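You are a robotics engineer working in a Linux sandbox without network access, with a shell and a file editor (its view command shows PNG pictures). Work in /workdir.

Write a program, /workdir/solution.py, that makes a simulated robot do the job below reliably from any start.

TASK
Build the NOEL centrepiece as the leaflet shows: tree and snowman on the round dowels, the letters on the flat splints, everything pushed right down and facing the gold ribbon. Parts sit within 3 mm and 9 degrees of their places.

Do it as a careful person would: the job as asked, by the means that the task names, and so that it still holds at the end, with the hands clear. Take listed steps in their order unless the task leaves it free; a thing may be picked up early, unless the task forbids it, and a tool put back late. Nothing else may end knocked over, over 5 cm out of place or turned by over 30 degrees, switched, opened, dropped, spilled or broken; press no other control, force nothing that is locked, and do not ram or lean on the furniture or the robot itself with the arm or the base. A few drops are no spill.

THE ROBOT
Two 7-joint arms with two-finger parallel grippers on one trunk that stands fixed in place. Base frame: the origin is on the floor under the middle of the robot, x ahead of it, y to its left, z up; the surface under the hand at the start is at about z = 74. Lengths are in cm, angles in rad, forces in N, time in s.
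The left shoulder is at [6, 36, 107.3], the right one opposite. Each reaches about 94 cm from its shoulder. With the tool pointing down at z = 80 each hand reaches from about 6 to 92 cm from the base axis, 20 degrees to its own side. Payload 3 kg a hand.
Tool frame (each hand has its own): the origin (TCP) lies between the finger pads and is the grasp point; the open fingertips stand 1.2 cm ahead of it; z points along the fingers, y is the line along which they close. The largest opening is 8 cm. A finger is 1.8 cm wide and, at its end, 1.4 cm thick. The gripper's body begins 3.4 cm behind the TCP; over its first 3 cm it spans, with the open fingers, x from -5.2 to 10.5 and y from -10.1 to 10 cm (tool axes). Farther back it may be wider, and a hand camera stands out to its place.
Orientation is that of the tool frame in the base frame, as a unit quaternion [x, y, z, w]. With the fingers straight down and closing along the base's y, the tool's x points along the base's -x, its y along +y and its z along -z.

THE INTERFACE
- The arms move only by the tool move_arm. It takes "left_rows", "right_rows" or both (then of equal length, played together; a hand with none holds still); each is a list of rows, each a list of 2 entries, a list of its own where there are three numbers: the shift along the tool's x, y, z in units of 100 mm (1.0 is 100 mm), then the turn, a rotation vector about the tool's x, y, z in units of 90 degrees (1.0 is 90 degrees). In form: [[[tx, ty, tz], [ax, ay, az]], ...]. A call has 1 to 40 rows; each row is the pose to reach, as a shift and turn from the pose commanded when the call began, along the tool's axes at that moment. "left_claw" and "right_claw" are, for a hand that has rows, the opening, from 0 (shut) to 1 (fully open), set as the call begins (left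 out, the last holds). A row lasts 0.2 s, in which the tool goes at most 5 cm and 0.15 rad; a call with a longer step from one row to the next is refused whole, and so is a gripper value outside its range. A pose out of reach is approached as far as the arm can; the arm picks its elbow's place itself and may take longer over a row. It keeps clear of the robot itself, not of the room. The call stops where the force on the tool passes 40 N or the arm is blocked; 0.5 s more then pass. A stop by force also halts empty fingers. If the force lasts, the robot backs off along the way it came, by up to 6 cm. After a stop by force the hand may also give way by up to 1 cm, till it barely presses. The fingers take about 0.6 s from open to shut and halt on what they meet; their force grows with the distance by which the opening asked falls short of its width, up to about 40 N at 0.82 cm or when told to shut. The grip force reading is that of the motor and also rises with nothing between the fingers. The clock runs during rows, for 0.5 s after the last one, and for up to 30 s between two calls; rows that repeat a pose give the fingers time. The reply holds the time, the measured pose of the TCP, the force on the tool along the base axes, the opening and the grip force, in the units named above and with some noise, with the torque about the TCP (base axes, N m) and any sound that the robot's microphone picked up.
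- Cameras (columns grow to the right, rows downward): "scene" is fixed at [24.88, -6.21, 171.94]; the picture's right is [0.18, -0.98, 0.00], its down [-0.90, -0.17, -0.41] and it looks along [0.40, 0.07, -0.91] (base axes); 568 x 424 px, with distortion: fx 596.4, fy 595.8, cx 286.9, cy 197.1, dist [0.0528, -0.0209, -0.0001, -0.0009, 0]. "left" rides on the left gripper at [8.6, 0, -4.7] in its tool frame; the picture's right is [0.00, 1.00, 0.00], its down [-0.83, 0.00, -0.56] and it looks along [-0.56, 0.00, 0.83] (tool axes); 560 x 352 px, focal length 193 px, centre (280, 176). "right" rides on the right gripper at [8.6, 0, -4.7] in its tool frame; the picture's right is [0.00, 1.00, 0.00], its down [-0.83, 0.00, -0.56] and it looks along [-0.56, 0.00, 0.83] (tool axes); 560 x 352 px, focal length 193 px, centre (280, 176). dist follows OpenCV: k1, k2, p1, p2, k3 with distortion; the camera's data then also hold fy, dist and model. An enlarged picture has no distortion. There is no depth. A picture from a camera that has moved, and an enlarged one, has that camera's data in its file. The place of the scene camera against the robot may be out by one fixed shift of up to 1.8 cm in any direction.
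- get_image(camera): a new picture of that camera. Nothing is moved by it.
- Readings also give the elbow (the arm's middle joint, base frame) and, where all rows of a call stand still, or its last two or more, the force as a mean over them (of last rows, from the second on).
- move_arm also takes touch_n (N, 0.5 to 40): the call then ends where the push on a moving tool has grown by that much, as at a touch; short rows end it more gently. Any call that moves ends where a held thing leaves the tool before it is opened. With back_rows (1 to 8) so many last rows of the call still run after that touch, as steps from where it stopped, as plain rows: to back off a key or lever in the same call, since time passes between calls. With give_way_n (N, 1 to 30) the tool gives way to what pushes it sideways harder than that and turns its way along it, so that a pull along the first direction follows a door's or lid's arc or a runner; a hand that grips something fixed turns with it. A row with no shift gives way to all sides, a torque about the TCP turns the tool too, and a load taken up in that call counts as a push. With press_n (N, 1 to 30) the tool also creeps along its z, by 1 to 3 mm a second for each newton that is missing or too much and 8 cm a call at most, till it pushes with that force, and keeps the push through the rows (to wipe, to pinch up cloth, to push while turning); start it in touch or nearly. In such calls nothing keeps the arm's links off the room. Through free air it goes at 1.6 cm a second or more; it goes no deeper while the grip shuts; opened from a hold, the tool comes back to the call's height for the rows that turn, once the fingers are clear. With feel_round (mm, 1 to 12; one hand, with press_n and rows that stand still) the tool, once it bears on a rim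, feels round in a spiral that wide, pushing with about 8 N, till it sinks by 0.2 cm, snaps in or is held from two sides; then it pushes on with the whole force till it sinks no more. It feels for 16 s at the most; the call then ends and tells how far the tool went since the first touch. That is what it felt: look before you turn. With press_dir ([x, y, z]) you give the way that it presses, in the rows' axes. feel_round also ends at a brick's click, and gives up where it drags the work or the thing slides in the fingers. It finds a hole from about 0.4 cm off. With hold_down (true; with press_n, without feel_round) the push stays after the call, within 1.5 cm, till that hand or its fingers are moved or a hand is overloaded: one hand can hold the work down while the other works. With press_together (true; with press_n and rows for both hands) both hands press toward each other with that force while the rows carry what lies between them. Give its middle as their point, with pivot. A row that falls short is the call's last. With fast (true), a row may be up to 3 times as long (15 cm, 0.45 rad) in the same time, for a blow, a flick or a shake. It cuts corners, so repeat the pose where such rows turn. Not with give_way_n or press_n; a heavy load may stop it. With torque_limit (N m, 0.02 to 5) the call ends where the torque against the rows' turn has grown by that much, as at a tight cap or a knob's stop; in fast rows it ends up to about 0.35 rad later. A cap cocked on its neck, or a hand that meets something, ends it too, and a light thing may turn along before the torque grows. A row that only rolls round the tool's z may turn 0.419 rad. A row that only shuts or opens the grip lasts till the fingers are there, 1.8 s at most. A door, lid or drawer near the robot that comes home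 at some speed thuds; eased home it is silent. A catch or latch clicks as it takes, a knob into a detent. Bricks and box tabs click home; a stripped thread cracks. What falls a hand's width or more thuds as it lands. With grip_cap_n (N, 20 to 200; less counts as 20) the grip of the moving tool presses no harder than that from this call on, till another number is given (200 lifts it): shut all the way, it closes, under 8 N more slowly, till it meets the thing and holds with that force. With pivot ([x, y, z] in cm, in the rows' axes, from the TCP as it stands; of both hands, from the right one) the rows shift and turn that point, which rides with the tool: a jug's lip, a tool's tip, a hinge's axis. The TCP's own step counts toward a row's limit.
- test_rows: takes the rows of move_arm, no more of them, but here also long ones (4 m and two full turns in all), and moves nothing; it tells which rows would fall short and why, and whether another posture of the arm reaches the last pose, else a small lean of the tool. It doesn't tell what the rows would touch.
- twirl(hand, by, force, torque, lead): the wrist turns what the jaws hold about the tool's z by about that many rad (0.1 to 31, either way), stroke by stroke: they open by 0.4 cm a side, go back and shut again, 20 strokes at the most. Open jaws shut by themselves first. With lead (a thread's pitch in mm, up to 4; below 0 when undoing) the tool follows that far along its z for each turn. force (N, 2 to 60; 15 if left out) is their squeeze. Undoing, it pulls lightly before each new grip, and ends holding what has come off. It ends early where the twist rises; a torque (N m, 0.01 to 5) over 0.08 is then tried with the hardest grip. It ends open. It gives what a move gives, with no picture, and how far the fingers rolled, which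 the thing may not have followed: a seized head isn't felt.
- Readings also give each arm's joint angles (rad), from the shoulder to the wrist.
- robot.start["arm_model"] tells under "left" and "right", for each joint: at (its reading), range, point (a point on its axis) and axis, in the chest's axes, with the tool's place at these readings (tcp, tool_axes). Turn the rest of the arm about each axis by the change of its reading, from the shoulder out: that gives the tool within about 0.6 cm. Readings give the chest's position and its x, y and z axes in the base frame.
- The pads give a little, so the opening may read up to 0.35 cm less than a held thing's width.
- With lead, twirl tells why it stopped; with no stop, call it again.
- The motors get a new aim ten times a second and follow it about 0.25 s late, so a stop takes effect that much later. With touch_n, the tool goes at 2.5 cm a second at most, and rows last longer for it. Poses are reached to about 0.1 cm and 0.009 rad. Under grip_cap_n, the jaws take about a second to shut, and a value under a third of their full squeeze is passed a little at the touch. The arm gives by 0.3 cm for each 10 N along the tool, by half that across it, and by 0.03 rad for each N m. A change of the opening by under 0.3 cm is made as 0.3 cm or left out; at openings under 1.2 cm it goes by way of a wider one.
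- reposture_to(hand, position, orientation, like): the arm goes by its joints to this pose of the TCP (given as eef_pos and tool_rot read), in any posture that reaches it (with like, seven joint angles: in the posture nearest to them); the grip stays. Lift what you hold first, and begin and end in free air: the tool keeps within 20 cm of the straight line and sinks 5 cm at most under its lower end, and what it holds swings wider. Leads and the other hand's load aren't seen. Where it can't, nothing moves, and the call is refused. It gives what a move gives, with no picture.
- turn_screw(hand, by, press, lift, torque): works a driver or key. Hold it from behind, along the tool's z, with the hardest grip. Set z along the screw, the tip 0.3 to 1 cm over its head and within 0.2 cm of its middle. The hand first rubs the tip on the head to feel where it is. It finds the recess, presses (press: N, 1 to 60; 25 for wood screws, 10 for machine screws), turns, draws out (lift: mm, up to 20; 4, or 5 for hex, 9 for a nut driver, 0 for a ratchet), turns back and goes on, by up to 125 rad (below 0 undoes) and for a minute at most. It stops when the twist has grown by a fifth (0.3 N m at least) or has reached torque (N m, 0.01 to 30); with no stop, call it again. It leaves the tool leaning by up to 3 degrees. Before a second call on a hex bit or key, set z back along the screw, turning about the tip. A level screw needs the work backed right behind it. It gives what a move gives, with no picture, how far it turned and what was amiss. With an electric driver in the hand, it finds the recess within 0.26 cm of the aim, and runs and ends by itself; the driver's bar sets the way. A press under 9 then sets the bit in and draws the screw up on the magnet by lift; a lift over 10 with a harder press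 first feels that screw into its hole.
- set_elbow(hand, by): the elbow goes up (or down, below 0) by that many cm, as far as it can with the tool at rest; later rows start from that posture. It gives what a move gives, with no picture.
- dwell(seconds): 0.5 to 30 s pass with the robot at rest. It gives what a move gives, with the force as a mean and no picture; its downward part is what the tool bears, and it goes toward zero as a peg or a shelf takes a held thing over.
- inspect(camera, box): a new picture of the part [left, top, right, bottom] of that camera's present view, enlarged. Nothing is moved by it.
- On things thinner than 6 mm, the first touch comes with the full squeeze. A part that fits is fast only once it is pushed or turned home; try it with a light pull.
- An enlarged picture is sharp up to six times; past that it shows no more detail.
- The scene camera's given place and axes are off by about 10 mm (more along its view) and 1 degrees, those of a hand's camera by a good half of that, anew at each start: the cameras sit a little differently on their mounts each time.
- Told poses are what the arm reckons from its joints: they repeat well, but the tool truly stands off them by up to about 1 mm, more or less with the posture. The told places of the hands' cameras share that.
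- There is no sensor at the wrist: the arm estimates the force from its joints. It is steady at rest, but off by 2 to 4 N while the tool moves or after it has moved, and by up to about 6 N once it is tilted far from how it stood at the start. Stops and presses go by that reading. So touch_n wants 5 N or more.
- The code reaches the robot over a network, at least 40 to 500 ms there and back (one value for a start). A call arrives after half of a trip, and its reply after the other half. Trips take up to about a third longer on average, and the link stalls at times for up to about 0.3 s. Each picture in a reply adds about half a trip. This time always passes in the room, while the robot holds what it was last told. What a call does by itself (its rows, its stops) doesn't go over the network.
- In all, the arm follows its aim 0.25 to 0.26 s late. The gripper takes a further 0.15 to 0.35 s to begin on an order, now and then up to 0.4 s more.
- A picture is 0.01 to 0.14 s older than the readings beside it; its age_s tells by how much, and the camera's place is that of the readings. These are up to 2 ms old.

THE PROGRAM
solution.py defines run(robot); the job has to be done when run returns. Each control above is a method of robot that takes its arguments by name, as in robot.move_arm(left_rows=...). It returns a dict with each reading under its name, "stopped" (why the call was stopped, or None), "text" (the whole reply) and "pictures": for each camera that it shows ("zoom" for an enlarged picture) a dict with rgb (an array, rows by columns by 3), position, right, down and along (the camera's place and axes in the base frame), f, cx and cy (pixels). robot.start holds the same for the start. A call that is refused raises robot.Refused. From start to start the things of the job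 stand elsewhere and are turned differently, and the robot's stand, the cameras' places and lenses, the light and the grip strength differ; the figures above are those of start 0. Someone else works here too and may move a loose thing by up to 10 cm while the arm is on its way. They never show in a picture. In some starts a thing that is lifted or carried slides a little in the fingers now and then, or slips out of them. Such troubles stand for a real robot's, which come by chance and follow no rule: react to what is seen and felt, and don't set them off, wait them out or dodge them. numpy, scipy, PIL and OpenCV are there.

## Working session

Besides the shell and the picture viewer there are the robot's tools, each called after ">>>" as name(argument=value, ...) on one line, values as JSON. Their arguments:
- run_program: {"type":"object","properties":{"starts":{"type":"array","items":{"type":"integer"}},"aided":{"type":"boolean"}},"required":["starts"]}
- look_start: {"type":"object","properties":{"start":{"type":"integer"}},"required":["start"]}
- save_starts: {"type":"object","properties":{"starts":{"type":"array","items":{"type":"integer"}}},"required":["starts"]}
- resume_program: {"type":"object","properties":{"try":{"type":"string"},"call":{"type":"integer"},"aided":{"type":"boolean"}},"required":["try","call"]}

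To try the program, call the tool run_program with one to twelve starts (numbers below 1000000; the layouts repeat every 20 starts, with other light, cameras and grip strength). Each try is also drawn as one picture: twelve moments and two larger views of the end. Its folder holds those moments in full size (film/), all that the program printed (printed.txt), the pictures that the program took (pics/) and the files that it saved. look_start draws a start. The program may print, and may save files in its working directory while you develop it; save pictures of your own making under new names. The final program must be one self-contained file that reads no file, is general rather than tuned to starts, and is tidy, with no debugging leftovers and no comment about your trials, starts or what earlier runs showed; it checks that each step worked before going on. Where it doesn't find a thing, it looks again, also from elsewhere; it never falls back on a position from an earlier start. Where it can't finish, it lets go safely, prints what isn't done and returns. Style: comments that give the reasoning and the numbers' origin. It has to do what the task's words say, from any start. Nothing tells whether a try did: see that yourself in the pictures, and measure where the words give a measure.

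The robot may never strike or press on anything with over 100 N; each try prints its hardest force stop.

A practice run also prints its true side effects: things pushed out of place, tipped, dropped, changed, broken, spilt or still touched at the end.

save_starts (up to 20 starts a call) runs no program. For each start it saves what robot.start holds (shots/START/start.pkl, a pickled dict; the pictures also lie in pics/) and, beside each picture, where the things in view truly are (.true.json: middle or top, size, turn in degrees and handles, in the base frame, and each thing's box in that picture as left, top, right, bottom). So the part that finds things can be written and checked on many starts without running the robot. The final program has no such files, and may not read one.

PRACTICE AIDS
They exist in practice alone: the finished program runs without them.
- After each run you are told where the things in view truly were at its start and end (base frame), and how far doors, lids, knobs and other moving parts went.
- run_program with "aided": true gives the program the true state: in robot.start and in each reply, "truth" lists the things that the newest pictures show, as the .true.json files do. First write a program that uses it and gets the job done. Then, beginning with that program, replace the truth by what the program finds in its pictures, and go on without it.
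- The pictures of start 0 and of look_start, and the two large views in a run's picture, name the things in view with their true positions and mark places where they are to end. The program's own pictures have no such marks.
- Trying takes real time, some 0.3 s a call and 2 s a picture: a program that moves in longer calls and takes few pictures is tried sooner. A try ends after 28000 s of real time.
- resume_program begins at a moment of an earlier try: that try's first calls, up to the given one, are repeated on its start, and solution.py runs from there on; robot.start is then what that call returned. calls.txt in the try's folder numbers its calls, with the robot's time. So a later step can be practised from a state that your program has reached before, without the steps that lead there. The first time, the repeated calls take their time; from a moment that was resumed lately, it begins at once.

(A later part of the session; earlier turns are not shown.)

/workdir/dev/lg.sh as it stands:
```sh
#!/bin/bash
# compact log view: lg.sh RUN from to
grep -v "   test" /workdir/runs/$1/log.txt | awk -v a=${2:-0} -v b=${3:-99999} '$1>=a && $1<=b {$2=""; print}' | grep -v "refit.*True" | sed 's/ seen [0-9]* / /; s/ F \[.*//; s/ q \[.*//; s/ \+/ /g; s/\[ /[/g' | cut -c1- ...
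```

```bash
cd /workdir/dev; cat src/g_job.py
```

```text
# ---------------------------------------------------------------- the job

BERTH = 1.5  # what the hand and its load keep from all things on their way
HOVER = 6.0  # from here the camera shows a part with its neighbours
TOUCH_FORCE = 8.0  # twice the error of the force reading
# Hand poses for calibration, over the plinth: x, y to the arm's side, z, yaw to that side, pitch.
# Turns about all axes tell the camera's place on the hand from the plinth's place.
CALIBRATION = ((-8, 9, 17, 0, 0), (0, 5, 17, 1.2, 0), (3, 0, 16, 0, 0.3), (-1, -9, 16, -0.2, 0),
               (-7, 0, 16, 0, -0.35), (0, -5, 17, -1.3, 0), (2, 0, 17, -2.9, 0))
# Where to aim again after a miss, along and across the pads. Along them the camera has to judge
# distance, and errs twice as much. A slot takes its splint from 0.9 mm off, or 2 mm lengthwise.
NUDGES = ((0, 0), (0.1, 0.06), (-0.1, -0.06), (0.1, -0.06), (-0.1, 0.06), (0, 0), (0.2, 0), (-0.2, 0))
MOST_STEPS = 14  # for one part


def viewpoint(target, yaw, back, height, lean=(0, 0, 0)):
    """The tool pose that has the camera so far back from and over a target."""
    tool = tool_pose((0, 0, 0), yaw, lean)
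    return shifted(tool, target + turn(EZ * yaw) @ (-back, 0, height) - apply(tool, MOUNT[:3, 3]))


def around(points, margin):
    """The points, each moved out by a margin along every axis."""
    return (np.reshape(points, (-1, 1, 3)) + margin * np.vstack([np.eye(3), -np.eye(3)])).reshape(-1, 3)


class Job:
    def __init__(self, robot):
        self.arms = []
        self.arms += [Arm(robot, name, self.arms) for name in ("left", "right")]
        self.bench, self.active = None, self.arms[0]

    # ------------------------------------------------------------ getting about

    def route(self, arm, start, goal, load, relief):
        """Up, across as low as is clear, and down."""
        points = hand_points(arm.width, load.grip.width if load else FULL_OPENING)
        if load:
            points = np.vstack([points, apply(load.pose, load.part.shape.skin)])
        path = [start, *arm.between(start, [goal], 1.0, 0.08)]
        height = BERTH + max(p[2, 3] + relief.rise(apply(p, points), BERTH) for p in path)
        return [at_height(p, max(p[2, 3], height)) for p in (start, goal)]

    def over(self, arm, goal):
        """The way from here to a goal, or to as near over it as is clear."""
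        return self.route(arm, arm.aim, goal, arm.load, self.bench.relief())

    def park(self, arm):
        """Puts a hand high and out to its side, where the other arm never needs the room. A load stays over the board."""
        home = tool_pose((54, 26 * arm.side, 106) if arm.load else (38, 54 * arm.side, 122))
        if gap(arm.aim, home)[0] > 2:
            way = self.over(arm, home) if self.bench else (at_height(arm.aim, 108), home)
            arm.attempt(*way if arm.reaches(*way) else [at_height(arm.aim, 112)])
        if arm.twist() > 0.45 or gap(arm.aim, home)[0] > 2:
            arm.untwist(home)
        if gap(arm.aim, home)[0] > 2:
            raise Mishap(f"the {arm.name} arm can't get out of the way")

    def travel(self, arm, goal, **options):
        """Goes the way over to a goal, from a fresh posture if the present one would meet a joint's stop.
        The way is never quite the planned one, so it may use half of the plan's margin to a shut elbow."""
        for _ in ("as it is", "afresh"):
            if arm.reaches(*self.over(arm, goal), least_stretch=21.75):
                return arm.move(*self.over(arm, goal), **options)
            self.park(arm)
        raise Mishap("it is out of reach")

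    def call(self, arm):
        """Makes room for an arm."""
        self.active = arm
        for other in self.arms:
            if other is not arm or arm.twist() > 0.75 and not arm.load:
                self.park(other)

    # ------------------------------------------------------------ looking

    def call_to_look(self, arm):
        """Calls an empty hand and opens it wide in free air: the fingers would hide the middle of its view."""
        self.call(arm)
        if self.bench and arm.width < FULL_OPENING - 0.5:
            arm.move(*self.over(arm, arm.aim))
            arm.move(arm.aim, opening=FULL_OPENING)

    def find_plinth(self):
        for x, y in ((36, 24), (46, 20), (30, 30)):
            for arm in self.arms:
                arm.move(at_height(arm.aim, 112), tool_pose((x, y * arm.side, 112)))
            plinth = guess_plinth([arm.picture() for arm in self.arms])
            if plinth is not None:
                yield plinth

    def calibrate(self, arm, plinth):
        """Finds the camera's mount and white from the plinth's holes. Returns the plinth's pose, or None."""
        self.call(arm)
        views, pixels = [], []
        for x, y, z, yaw, pitch in CALIBRATION:
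            goal = tool_pose(plinth[:3, 3] + (x, y * arm.side, z), yaw * arm.side, EY * pitch)
            if arm.reaches(goal):
                arm.move(goal)
                views.append(arm.picture(around(apply(plinth, PLINTH.corners * (1, 1, 0)), 0.5)))
        # The plinth's outline looks the same from both ends; its holes don't.
        flips = [(p, [match_holes(view, p) for view in views]) for p in (plinth, plinth @ pose(axes=turn(EZ * np.pi)))]
        plinth, matches = max(flips, key=lambda flip: sum(score for _, score in flip[1]))
        pixels = [holes for holes, _ in matches]
        if np.isfinite(pixels).sum() < 2 * 20:
            return None
        mount, plinth, miss = calibrate(views, pixels, plinth)
        if miss > 0.08:
            return None
        arm.mount, arm.gains = mount, white_gains(views, plinth)
        return plinth

    def nearest_arm(self, point):
        return min(self.arms, key=lambda arm: np.linalg.norm(arm.shoulder - point))

    def look_round(self, arm, target, back=14, height=30, turned=0.0, points=None):
        """Views of a place from four sides: wide ones, or enlarged to some points."""
        self.call_to_look(arm)
        views, outward = [], unit(np.cross(EZ, target - arm.shoulder))
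        for yaw in (-3.0, -1.55, 0, 1.4):
            # A lean moves the wrist 7 cm from or to the shoulder, and the lens is wide enough for it.
            for lean in (0, 0.35, -0.35):
                goal = viewpoint(target, (yaw + turned) * arm.side, back, height, outward * lean)
                way = self.over(arm, goal) if self.bench else [at_height(arm.aim, goal[2, 3]), goal]
                if arm.reaches(*way):
                    arm.move(*way)
                    views.append(arm.panorama() if points is None else arm.picture(points))
                    break
        return views

    def prepare(self):
        """Calibrates both cameras on the plinth, and finds everything else with them."""
        for guess in self.find_plinth():
            views, plinths = [], []
            for arm in self.arms:
                plinths.append(self.calibrate(arm, guess))
                if plinths[-1] is None:
                    break
                views += self.look_round(arm, apply(plinths[-1], (4, 0, BOARD_TOP)) + EY * 23 * arm.side)
            else:
                self.bench = Bench(pose(np.mean(plinths, 0)[:3, 3], plinths[0][:3, :3]))
                self.bench.find(views)
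                return
        raise Mishap("the plinth was not found")

    def find_missing(self):
        """Looks for what is missing: where it was last, then all over, from new sides each time.
        Returns whether all is found."""
        bench = self.bench
        sides = [apply(bench.frame, (4, y, BOARD_TOP)) for y in (23, -23, 0)]
        for (turned, back, height), side in itertools.product(((0, 14, 28), (0.5, 10, 22), (-0.5, 16, 34)), (None, *sides)):
            missing = [thing for thing in bench.things if thing.pose is None]
            last = [np.r_[thing.last_place[:2], sides[0][2]] for thing in missing if thing.last_place is not None]
            for target in last[:1] if side is None else [side] * bool(missing):
                bench.find(self.look_round(self.nearest_arm(target), target, back, height, turned))
        return all(thing.pose is not None for thing in bench.things)

    def circle(self, arm, part):
        """Close views of a part from four sides, low enough to show a ball's beads."""
        return self.look_round(arm, part.place(), 11, 13, points=around(apply(part.pose, part.shape.corners), 1.0))

    def study(self, part):
        """Looks at a loose part closely, and searches anew if it isn't as it seemed from afar."""
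        bench, place = self.bench, part.place()
        arm = self.nearest_arm(place)
        views = self.circle(arm, part)
        if len(views) < 2:
            return
        placed, score = bench.refined(part, part.pose, views)
        if score > 1.4 * bench.SURE:
            part.pose = bench.settled(part, placed)
            return
        views = self.look_round(arm, place, 9, 18)
        part.lose()
        bench.find(views)
        if part.pose is None:
            part.mirages.append(place)
            raise Mishap("it is not where it seemed to be")

    def views_of(self, arm, points, tool):
        """Close views of points from both sides of a tool pose, and from more nearly above. The arm
        keeps its posture, so its small errors are the same in these views as in the work that follows."""
        views = []
        for x, y in ((0, 4), (-6, 0), (0, -4)):
            way = self.over(arm, shifted(tool, (tool[:3, :2] @ (x, y)) * (1, 1, 0)))
            if arm.reaches(*way):
                arm.move(*way)
                views.append(arm.picture(points))
        return views

    def in_hand(self, arm, rises=(0,)):
        """The pose of the held part in the tool frame. It may have ridden up by one of the rises,
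        or else have sunk by its weight, or have slid or turned between the pads."""
        part, grip, last = arm.load
        if not arm.holds():
            raise Mishap("it is not in the hand")
        view = arm.picture(around(apply(arm.measured @ last, part.shape.corners), 1.0))
        # The pads give by 1 mm for each 10 N. A rigid part gets the same leeway in its width as
        # foam does, or the blur of its edges would pass for a change of distance.
        squash = min((arm.width + 0.01 * arm.squeeze) / grip.width, 1) if part.foam else 1
        pads = pose(EZ * PAD_MIDDLE)
        turns = [EY * 0, EY * 0.2, EY * -0.2] + [EZ * 0.25, EZ * -0.25] * (part.shape.paint == "white")
        guesses = [shifted(view.tool @ last, EZ * rise) for rise in (*rises, -0.5, -1)]
        if part.shape is not SPLINT:  # that is so thin that it looks the same anywhere along the line of sight
            guesses += [view.tool @ pads @ pose((x, 0, z), turn(turned)) @ inverse(pads) @ last
                        for turned, x, z in itertools.product(turns, (0, 0.6, -0.6), (0, 0.6, -0.6, 1.2, -1.2))]
        held, best, full = last, 0, None
        for count, guess in enumerate(guesses, 1):
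            placed, score, seen = self.bench.fit(
                part, guess, [view], spread=(0.15, 0.08, 0.12, 0.02, 0.06, 0.05), axes=view.tool[:3, :3],
                pivot=apply(inverse(last), EZ * PAD_MIDDLE), squash=(squash, 0.04), slack=1e-3)
            full = full or seen
            if full < 2.5 * part.shape.radius:  # its neighbours hide it
                break
            # A pose that hides the part behind the fingers has few edges to get wrong.
            merit = score * min(1.2 * seen / full, 1) - 0.06 * (count > len(rises))
            if merit > best + 0.01:
                held, best = inverse(view.tool) @ placed, merit
            if count >= len(rises) and best > (0.88 if part.shape.paint in ("red", "wood") else 0.72):
                break
        else:
            if best < 0.3:
                raise Mishap("it can't be made out in the hand")
        distance, angle = gap(held, last)
        if distance > 0.3 or angle > 0.1:
            arm.load = Load(part, grip, held)
        # The squash draws a slot that is off the middle of the grip towards it.
        return pose(held[:3, 3] * (1, squash, 1), held[:3, :3])

    def sight(self, arm, part, hover):
        """Where a part's hole opens, or its peg ends, as this hand sees it."""
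        bench, peg = self.bench, part.peg
        mouth = apply(bench.frame, part.seat + EZ * part.depth)
        views = self.views_of(arm, around(mouth, 2.5 if peg else 1.5), hover)
        if peg:
            placed, score, seen = bench.fit(peg, peg.pose, views, spread=(0.3, 0.3, 0.1, 0.03, 0.03, 0.05),
                                            pivot=EZ * peg.height, slack=0.02)
            if seen > 1 and score < 0.3:
                peg.lose()
                peg.done = False
                raise Mishap(f"{peg.name} is not in its place")
            peg.pose = placed
            return apply(placed, EZ * peg.height)
        seen = [hole_near(view, mouth) for view in views]
        return np.mean([point for point in seen if point is not None] or [mouth], 0)

    def examine(self, part):
        """Looks at a part on its seat from the front. It is done if it sits as it should."""
        bench, guess = self.bench, part.pose
        for arm, yaw in itertools.product(sorted(self.arms, key=lambda arm: arm is not self.active), (0, 0.6, -0.6)):
            self.call_to_look(arm)
            views = self.views_of(arm, around(apply(guess, part.shape.corners), 1.0), viewpoint(part.place(), yaw, 11, 13))
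            if len(views) > 1:
                break
        fits = [bench.fit(part, shifted(guess, EZ * z), views, spread=(0.25, 0.25, 0.3, 0.05, 0.05, 0.15), slack=0.02)
                for z in np.arange(0, part.slide + 1.1, 0.5)]
        placed, score, _ = max(fits, key=lambda entry: entry[1])
        part.done = False
        placed, closer = bench.refined(part, placed, views + (self.circle(arm, part) if part.ball else []))
        if max(score, closer) > 1.2 * bench.SURE:
            part.pose = placed
        else:
            part.lose()
        if part.pose is None or not bench.threaded(part):
            raise Mishap("it is not on its seat")
        faults = bench.faults(part)
        part.done = not faults
        if faults:
            print(f"{part.name}: it is " + " and ".join(faults))

    # ------------------------------------------------------------ handling

    def feasible(self, plans, limit=np.inf):
        """The best of the plans that its arm can follow all the way."""
        tried = []
        for plan in plans:
            arm, part = plan.arm, plan.part
            grasp, release = plan.start @ plan.grip.tool, shifted(plan.goal @ plan.grip.tool, EZ * plan.rise)
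            if plan.cost > limit or len(tried) == 15:
                break
            if any(other is arm and gap(grasp, a)[1] + gap(release, b)[1] < 0.2 for other, a, b in tried):
                continue
            tried.append((arm, grasp, release))
            self.call(arm)
            load, hover = Load(part, plan.grip, inverse(plan.grip.tool)), shifted(release, EZ * (part.depth + 4 - plan.rise))
< truncated lines 286-401 >
...and. Returns that hand's plan and where it has to grasp."""
        part, grip, _ = giver.load
        planner, back, refused = Planner(self.bench, self.arms, part), pose(EZ * -STAND_OFF), set()
        for _ in range(5):  # it may slide on the way, and the robot has its own idea of how near its hands may come
            self.park(giver)
            held = self.in_hand(giver)
            meetings = [(tool, plan) for _, tool, plan in planner.meetings(giver, grip, held) if id(plan.grip) not in refused]
            for tool, plan in meetings[:90:3]:
                grasp = tool @ held @ plan.grip.tool
                if plan.arm.reaches(grasp @ back, grasp) and giver.reaches(*self.over(giver, tool), tool @ back):
                    break
            else:
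                break
            giver.move(*self.over(giver, tool))
            seen = self.in_hand(giver)
            if not plan.arm.reaches(grasp @ back, grasp):
                refused.add(id(plan.grip))
            elif gap(seen, held)[0] < 0.25:
                return plan, giver.measured @ seen @ plan.grip.tool
        raise Mishap("the hands can't meet")

    def hand_over(self, giver):
        """Passes the held part to the other hand, in a grip that has it upright. Returns that hand's plan."""
        plan, grasp = self.present(giver)
        taker, part = plan.arm, plan.part
        # The full squeeze would pull foam out of the other hand, and a slight one would lose it. As far as both
        # close the same way, it is narrow from the giver's squash, and springs back more slowly than it falls.
        shut = min(plan.grip.shut or np.inf, plan.grip.width - 0.5) if part.foam else 0
        squash = 1 - (giver.width - 0.1) / giver.load.grip.width
        try:
            taker.move(grasp @ pose(EZ * -STAND_OFF), grasp @ pose(EZ * -4), opening=plan.opening)
            taker.move(grasp, step=0.5, touch_n=TOUCH_FORCE)
            taker.close(shut * (1 - squash * (giver.measured[:3, 1] @ grasp[:3, 1]) ** 2), plan.grip.width)
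            if not taker.holds():
                raise Mishap("the other hand missed it")
        except Mishap:
            taker.claw(plan.opening)
            self.withdraw(taker)
            raise
        giver.claw(giver.load.grip.width + 2 * LET_GO)
        giver.load, taker.load = None, Load(part, plan.grip, inverse(plan.grip.tool))
        self.withdraw(giver)
        if part.foam and not plan.grip.shut:
            taker.close(0, plan.grip.width)
        self.call(taker)
        self.park(taker)
        self.in_hand(taker)
        return plan

    def withdraw(self, arm):
        """Takes an empty hand back along its fingers, and out of the way."""
        arm.attempt(arm.aim @ pose(EZ * -3), step=0.8)
        arm.attempt(arm.aim @ pose(EZ * (3 - STAND_OFF)))
        self.park(arm)

    def let_go(self, arm, placed):
        part, grip, _ = arm.load
        arm.claw(grip.width + 2 * LET_GO)
        part.pose, arm.load = placed, None
        arm.move(shifted(arm.aim, EZ * 3), step=0.8)

    def line_up(self, arm, entry):
        """Brings the held part just over an entry. Returns the aim for the tool, in the part's frame.
        The arm stops up to 1 mm off its aim, but by much the same all the way down: that is allowed for."""
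        allowance = np.zeros(3)
        for height in (1.2, 0.65, 0.3):
            held = self.in_hand(arm) if height > 0.5 else held
            target = shifted(entry, EZ * height)
            arm.move(shifted(target, allowance) @ inverse(held), step=1.5, touch_n=TOUCH_FORCE)
            allowance += (target - arm.measured @ held)[:3, 3] * (1, 1, 0)
        return inverse(entry) @ shifted(entry, allowance) @ inverse(held)

    def sink(self, arm, goal, tool, way, least):
        """Pushes the held part down its last way to a pose. Returns whether it went at least so far. On a rim
        it rides up in the fingers before the arm feels it, so the picture decides."""
        arm.attempt(at_height(goal @ tool, arm.aim[2, 3]), goal @ tool, step=0.12, touch_n=1.25 * TOUCH_FORCE)
        placed = arm.measured @ self.in_hand(arm, (0, way / 2, way))
        x, y, z = (placed - goal)[:3, 3]
        return z < way - least and tilt_of(placed) < 0.2 and (np.hypot(x, y) < 0.3 or not arm.load.part.peg)

    def insert(self, plan):
        arm, part, grip, seat = plan.arm, plan.part, plan.grip, plan.goal
        planner, on_dowel = Planner(self.bench, [arm], part), part.peg and part.peg.shape is DOWEL
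        for _ in NUDGES:
            hover = shifted(seat @ inverse(arm.load.pose), EZ * (part.depth + 4))
            along, across = NUDGES[part.aims % len(NUDGES)]
            nudge = along * np.cross(EZ, hover[:3, 1]) + across * hover[:3, 1]
            entry = pose(self.sight(arm, part, hover) + nudge * (1, 1, 0), seat[:3, :3])
            self.travel(arm, hover)
            tool = self.line_up(arm, entry)
            # A loose dowel is drawn upright by what goes onto it; a splint stays as it was seen.
            end = seat if on_dowel else at_height(entry, seat[2, 3])
            rise = planner.release(arm, end @ tool, grip, part.slide)[1]
            if rise > part.slide + 0.3:
                raise Mishap("it has slid too far in the fingers")
            part.aims += 1
            if self.sink(arm, shifted(entry, -EZ * 0.55), tool, 0.55, 0.2):
                # Squashed foam has a narrow hole, and would jam on the peg and ride up in a light grip.
                if grip.shut and arm.width < grip.width - 0.45:
                    arm.claw(grip.width - 0.3)
                # Where the hand has room, go 1 mm past the seat: the arm's give makes that 3 N.
                last = shifted(end, EZ * (min(rise, part.slide) or -0.1))
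                arm.attempt(last @ tool, step=0.25, touch_n=1.5 * TOUCH_FORCE)
                # What is not well in its hole would topple. What pinches its peg drops on as it springs back,
                # and must not be lifted off a dowel: that would come along.
                if on_dowel or self.sink(arm, last, tool, part.depth if part.peg else 1.0, 0.35):
                    return self.let_go(arm, end)
            arm.move(at_height(arm.aim, hover[2, 3]), step=1.0)
            self.in_hand(arm)
        raise Mishap("it won't go on")

    def adjust(self, plan):
        """Turns a part that is on its peg and pushes it down, in a grip too loose to narrow its hole."""
        arm, part, grip = plan.arm, plan.part, plan.grip
        self.approach(plan)
        arm.close(grip.width - 0.35 if part.foam else 0, grip.width)
        arm.load = Load(part, grip, inverse(arm.measured) @ part.pose)
        goal = shifted(plan.goal, EZ * (plan.rise or -0.1) + (part.pose - plan.goal)[:3, 3] * (1, 1, 0)) @ inverse(arm.load.pose)
        # Turned on what lies under it, it would take that along.
        lifted = shifted(arm.aim, EZ * 0.15)
        arm.attempt(lifted, at_height(goal, lifted[2, 3]), goal, step=0.25, touch_n=1.5 * TOUCH_FORCE)
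        self.let_go(arm, plan.goal)

    def put_right(self, part):
        """Adjusts a part, without lifting off what may sit on it. If there is no way,
        it stays where it is good enough; else it may have been misjudged."""
        plan = next(filter(None, map(self.feasible, Planner(self.bench, self.arms, part).strokes())), None)
        if not plan or part.steps > MOST_STEPS / 2:
            part.most_turn = MOST_TURN
        if not self.bench.faults(part):
            part.done = True
        elif plan:
            self.adjust(plan)
        else:
            part.lose()

    def set_down(self, plan):
        arm, goal = plan.arm, shifted(plan.goal, EZ * plan.rise)
        for _ in ("across", "down"):
            self.travel(arm, goal @ inverse(arm.load.pose))
        tool = goal @ inverse(self.in_hand(arm))
        arm.move(at_height(tool, arm.aim[2, 3]), shifted(tool, EZ * 0.8), step=1.5, touch_n=TOUCH_FORCE)
        arm.attempt(tool, step=0.15, touch_n=TOUCH_FORCE)
        self.let_go(arm, plan.goal)
        plan.part.moved = True

    def drag(self, part):
        """Slides or rolls a part into the open. Returns whether there was a way. Foam clings to the ground
        as much as to the fingers, so unless it rolls it has to be pushed; the rest goes under the fingertips."""
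        planner, pushed = Planner(self.bench, self.arms, part), part.foam and not part.ball
        for arm, tool, shift in itertools.islice(planner.pushes() if pushed else planner.drags(), 0, 100, 5):
            self.call(arm)
            way = self.over(arm, shifted(tool, EZ * HOVER))
            if arm.reaches(*way, tool, shifted(tool, shift)):
                arm.move(*way, opening=0)
                views = [arm.picture(around(apply(part.pose, part.shape.corners), 1.5))]
                seen = inverse(part.pose) @ tool
                if not self.bench.refit(part, views):
                    raise Mishap("it has moved")
                tool = pose((part.pose @ seen)[:3, 3], tool[:3, :3])
                arm.move(at_height(tool, arm.aim[2, 3]), shifted(tool, EZ * 0.6), step=1.0, touch_n=TOUCH_FORCE)
                if pushed:
                    arm.attempt(tool, shifted(tool, shift), step=0.2, touch_n=TOUCH_FORCE)
                else:
                    arm.attempt(shifted(tool, EZ * -0.3), step=0.06, touch_n=TOUCH_FORCE)
                    arm.attempt(arm.aim, arm.aim, shifted(arm.aim, shift), step=0.2, press_n=TOUCH_FORCE)
                part.drags.append((part.place(), unit(shift)))
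                part.lose()
                part.moved = False
                arm.move(shifted(arm.aim, EZ * 3), step=0.5)
                return True
        return False

    def put_away(self, arm):
        """Puts the held part back where it stood, or stands it on a free spot, or else lays it there."""
        part, grip, held = arm.load
        planner = Planner(self.bench, [arm], part)
        spots = planner.free_spots()
        goals = [(0, part.origin, 0)] if part.origin is not None else []
        goals += [(0.5, goal, 0) for spot in spots for goal in planner.stood_on(spot) if part.stances]
        goals += [(9, part.shape.set_on(spot, axes), 1.5) for spot in spots for axes in turns_about_z(DOWN @ held[:3, :3], 8)]
        releases = [(cost, goal, *planner.release(arm, goal @ inverse(held), grip, fall)) for cost, goal, fall in goals]
        self.call(arm)
        for plan in by_cost(Plan(cost + more, arm, part, grip, 0, None, goal, rise) for cost, goal, more, rise in releases):
            tool = shifted(plan.goal, EZ * plan.rise) @ inverse(held)
            if arm.reaches(*self.over(arm, tool), tool):
                return self.set_down(plan)
        raise Mishap("there is no place to put it")

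    @staticmethod
    def give_up_load(arm):
        arm.load.part.last_place = arm.measured[:3, 3]
        arm.claw(arm.load.grip.width + 2 * LET_GO)
        arm.load = None

    def recover(self):
        """After a mishap: lifts the hands clear and frees them."""
        for arm in self.arms:
            for again in (False, True):
                if arm.load and not arm.holds():
                    self.give_up_load(arm)
                with contextlib.suppress(Mishap):
                    arm.attempt(*self.over(arm, arm.aim))
                    if again and (arm.load or arm.twist() > 0.45):
                        self.park(arm)
                    if arm.load:
                        self.put_away(arm)
            if arm.load:
                self.give_up_load(arm)

    # ------------------------------------------------------------ the whole

    def carry_out(self, plan):
        self.pick(plan)
        if plan.goal is plan.start:
            plan = self.hand_over(plan.arm)
            if plan.part.foam:  # a squash that suits a hand-over is too deep for its hole
                return self.put_away(plan.arm)
        if gap(plan.goal, self.bench.seat(plan.part))[0] < 0.01:
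            self.insert(plan)
        else:
            self.set_down(plan)

    def step(self, part):
        """Does the next thing for a part, as it stands now. The next step checks that."""
        bench = self.bench
        if not bench.threaded(part) and (part.ball or part.steps > 1):
            self.study(part)
        if bench.threaded(part):
            self.examine(part)
        if part.done:
            return
        if bench.threaded(part):
            return self.put_right(part)
        plan = self.next_step(part)
        if not plan:
            plan = self.clearing(part, np.inf)  # more than one neighbour may have to go
            if part.fallen() and not (plan and part.vain_ways()) and self.drag(part):
                return
        if not plan:
            raise Mishap("there is no room for a grip")
        try:
            self.carry_out(plan)
        except Mishap:
            plan.part.doubt(plan.grip)
            raise

    @contextlib.contextmanager
    def working_on(self, part):
        try:
            yield
        except Mishap as mishap:
            print(f"{part.name}: {mishap}")
            self.recover()

    def build(self, parts):
        """Works on the first part that isn't done, until all are. Returns whether they are."""
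        while part := next((part for part in parts if not part.done), None):
            part.steps += 1
            with self.working_on(part):
                if part.steps > MOST_STEPS or not self.find_missing():
                    return False
                self.step(part)
        return True

    def finish(self, parts):
        """Builds parts, until a look at all of them finds nothing amiss. Returns whether it came to that.
        They sit loosely, so a push on the plinth may shake them, and turning a ball turns the one on it."""
        for _ in range(5):
            if not self.build(parts):
                return False
            for part in (part for part in reversed(parts) if part.peg):  # each may hide those under it
                part.done, part.most_turn, part.steps = False, MOST_TURN, 0
                with self.working_on(part):
                    self.examine(part)
            if all(part.done for part in parts):
                return True
        return False

    def work(self):
        try:
            self.prepare()
            # The snowman is easier to put right before the letters stand in front of it.
            if self.finish([part for part in self.bench.parts if part.shape.paint != "red"]):
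                self.finish(self.bench.parts)
            for arm in self.arms:
                self.park(arm)
        except Mishap as mishap:
            print(f"Stopped: {mishap}")
        undone = [part.name for part in self.bench.parts if not part.done] if self.bench else ["all"]
        print("Not done: " + ", ".join(undone) if undone else "The centrepiece is built.")


def run(robot):
    Job(robot).work()
```

>>> resume_program(try="runs/058_start111", call=650)

```text
start 111: the program ran to its end; ended at 2186 s after 1099 calls; force stops 0; side effects: none; picture: runs/059_start111/film.png
truly, at the start (base frame, cm): round bamboo dowel middle [59.1, 28.9, 80.4], turned -90.0 degrees; round bamboo dowel middle [59.3, 25.1, 80.4], turned -90.0 degrees; flat bamboo splint middle [39.3, 31.8, 76.5], turned -90.0 degrees; flat bamboo splint middle [39.3, 29.2, 76.5], turned -90.0 degrees; flat bamboo splint middle [39.3, 26.6, 76.5], turned -90.0 degrees; flat bamboo splint middle [39.3, 24.0, 76.5], turned -90.0 degrees; largest green tree tier middle [50.8, 19.0, 75.9], turned -90.0 degrees; large green tree tier middle [34.9, 16.2, 75.9], turned 63.0 degrees; small green tree tier middle [62.8, 33.5, 75.9], turned -44.0 degrees; smallest green tree tier middle [47.0, 24.6, 75.9], turned 89.0 degrees; gold tree star middle [59.2, 17.0, 77.1], turned -90.0 degrees; snowman body middle [57.9, -12.0, 77.1], turned 65.0 degrees; snowman head middle [59.4, -25.1, 76.6], turned -146.0 degrees; black snowman hat middle [60.7, -31.1, 75.9], turned -90.0 degrees; red letter n middle [49.8, -29.4, 78.0], turned -90.0 degrees; red letter o middle [45.2, -21.0, 78.0], turned -26.0 degrees
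truly, at the end (base frame, cm): flat bamboo splint middle [42.2, 10.7, 77.2], turned -90.0 degrees; flat bamboo splint middle [42.1, -9.1, 77.2], turned 90.0 degrees; largest green tree tier middle [48.3, 7.2, 78.7], turned -102.0 degrees; large green tree tier middle [48.3, 7.2, 80.7], turned 63.0 degrees; small green tree tier middle [48.3, 7.2, 82.7], turned -47.0 degrees; smallest green tree tier middle [48.3, 7.2, 84.7], turned 61.0 degrees; gold tree star middle [48.3, 7.2, 87.9], turned -89.0 degrees; snowman body middle [48.3, -7.2, 79.9], turned -93.0 degrees; snowman head middle [47.7, -7.2, 83.9], turned -89.0 degrees; black snowman hat middle [48.3, -7.2, 86.7], turned -62.0 degrees; red letter n middle [42.2, 8.9, 80.8], turned -90.0 degrees; red letter o middle [42.1, 2.6, 80.8], turned 90.0 degrees; red letter e middle [42.1, -3.4, 80.8], turned -90.0 degrees; red letter l middle [42.2, -9.1, 80.8], turned -90.0 degrees
The centrepiece is built.
```

```bash
cd /workdir/dev; ./lg.sh 059_start111 600 1000 | grep -v "hand w\|refit" | head -70; cat ../runs/059_start111/printed.txt
```

```text
637 find: missing [] found [('the head', [53.5, -25.8, 76.6], 41)] cpu 2
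649 study the head (array([53.5, -25.8, 76.5]), 'up', array([0.02, -0.65, 0.76]), 'yaw 136') [2] sc 0.83 d [0. 0.01 -0.07] r [3.8 4.6 1.6] n1
649 planned in 11
650 DRAG the head [53.5 -25.81 76.54]
657 dragged to [55.17 -25.56 81.91]
683 find: missing [] found [('the head', [53.4, -25.8, 76.5], 41)] cpu 2
697 study the head (array([53.5, -25.8, 76.5]), 'up', array([0.01, -0.64, 0.77]), 'yaw 136') [5] sc 0.82 d [0.03 0.04 -0.05] r [3.5 4.2 1.7] n1
697 planned in 12
698 PICK the L right cost 0.97 w 2.0 open 3.4 at [0. 1.4 5.6] from [52.4 -21.2 78. ] yaw 29 to [37.8 -25.9 74.8] yaw 135 lean [8. 8.] rise 0.00
707 STOP row 2 (right hand): the held thing left the tool [] [51.25, -22.09, 80.8] [-0.6, 1.3, 0.2]
716 close 1.85 True 1.96 3.3
727 let go w 1.89 2.6
745 study the head (array([53.5, -25.8, 76.5]), 'up', array([0.02, -0.65, 0.76]), 'yaw 136') [11] sc 0.85 d [-0.02 0. -0.05] r [3.7 4.5 1.7] n1
748 untwist right [-0.12 -0.63 -0.29 2.26 -0.17 1.49 -0.34]
749 planned in 20
749 PICK the head right cost 1.34 w 3.9 open 5.3 at [-0. -0. 1.8] from [53.5 -25.8 76.5] yaw 15 to [59.3 -19. 75.2] yaw -167 lean [10. -18.] rise 0.00
757 STOP row 3 (right hand): the held thing left the tool [] [53.13, -25.62, 77.04] [-0.5, 0.7, 0.5]
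762 close 2.90 True 2.73 3.9
773 let go w 2.73 3.9
815 find: missing [] found [('the head', [58.9, -18.9, 76.7], 0)] cpu 3
815 study the head (array([58.9, -18.9, 76.7]), 'up', array([0., -0., 1.]), 'yaw -37')
816 PICK the head right cost 1.05 w 3.9 open 5.3 at [-0. -0. 1.8] from [58.9 -18.9 76.7] yaw -37 to [48.3 -7.1 82.1] yaw 0 lean [0. -0.] rise 0.00
824 STOP row 4 (right hand): the held thing left the tool [] [59.3, -19.23, 76.92] [0.7, 1.0, 0.3]
831 close 2.90 True 2.97 3.8
837 STOP row 2 (right hand): the held thing left the tool [] [59.3, -19.22, 76.95] [0.9, 1.0, 0.2]
843 close 3.05 True 3.11 2.7
856 sight [0.06 0.12 0.06] [24] sc 0.96 d [0.04 -0.01 0.05] r [-0.2 -0.1 0.1] n1
865 sink 0.55 True foot [0.04 0.07 0.14]
869 let go w 3.6 1.5
896 examine the head (array([-0.01, 0.06, 0.09]), 'yaw 0.4 tilt 0.4') [28] sc 0.89 seen 70
896 == BUILD 9 the hat
897 PICK the hat right cost 0.98 w 2.2 open 3.6 at [0. 0. 1.7] from [60.6 -31. 75.8] yaw 44 to [48.3 -7.1 85.6] yaw 75 lean [0. -0.] rise 0.00
905 STOP row 4 (right hand): the held thing left the tool [] [60.66, -31.08, 76.8] [0.0, 0.5, -0.2]
911 close 1.87 True 1.93 2.4
924 sight [-0.01 0.09 0.04] [33] sc 0.90 d [-0.07 -0.01 -0.02] r [0.2 0. 0.1] n1
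933 sink 0.55 True foot [-0.02 0.03 0.08]
934 let go w 1.93 2.2
949 examine the hat (array([0.04, 0.03, 0.03]), 'yaw -107.2 tilt 0.7') [37] sc 0.91 seen 72
949 == BUILD 10 the O's splint
952 PICK the O's splint left cost 1.12 w 0.3 open 1.7 at [0. 0. 3.] from [39.2 31.8 76.4] yaw -90 to [42.1 2.6 75.5] yaw -90 lean [12. 0.] rise 0.35
962 close 0.00 True 0.21 29.0
975 sight [-0. 0.05 0. ]
984 sink 0.55 True foot [0.03 -0.03 0.11]
987 sink 1.0 True foot [-0.05 -0.02 0.1 ]
987 let go w 0.21 28.6
The centrepiece is built.
```

View /workdir/runs/059_start111/film.png

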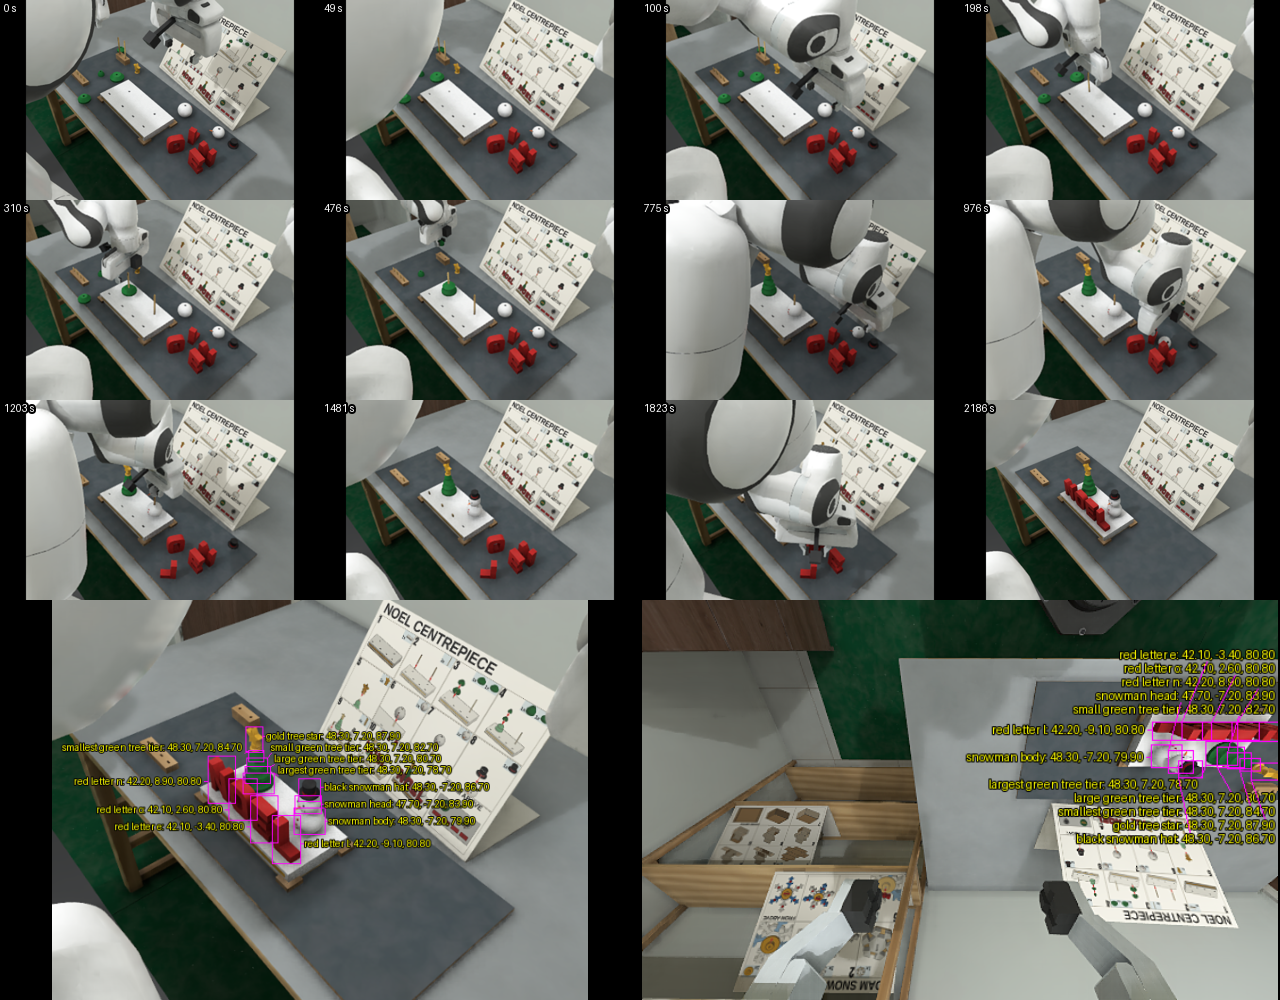

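```bash
cd /workdir/dev; cp -r src src_ctx16a
```

```text
(no output)
```

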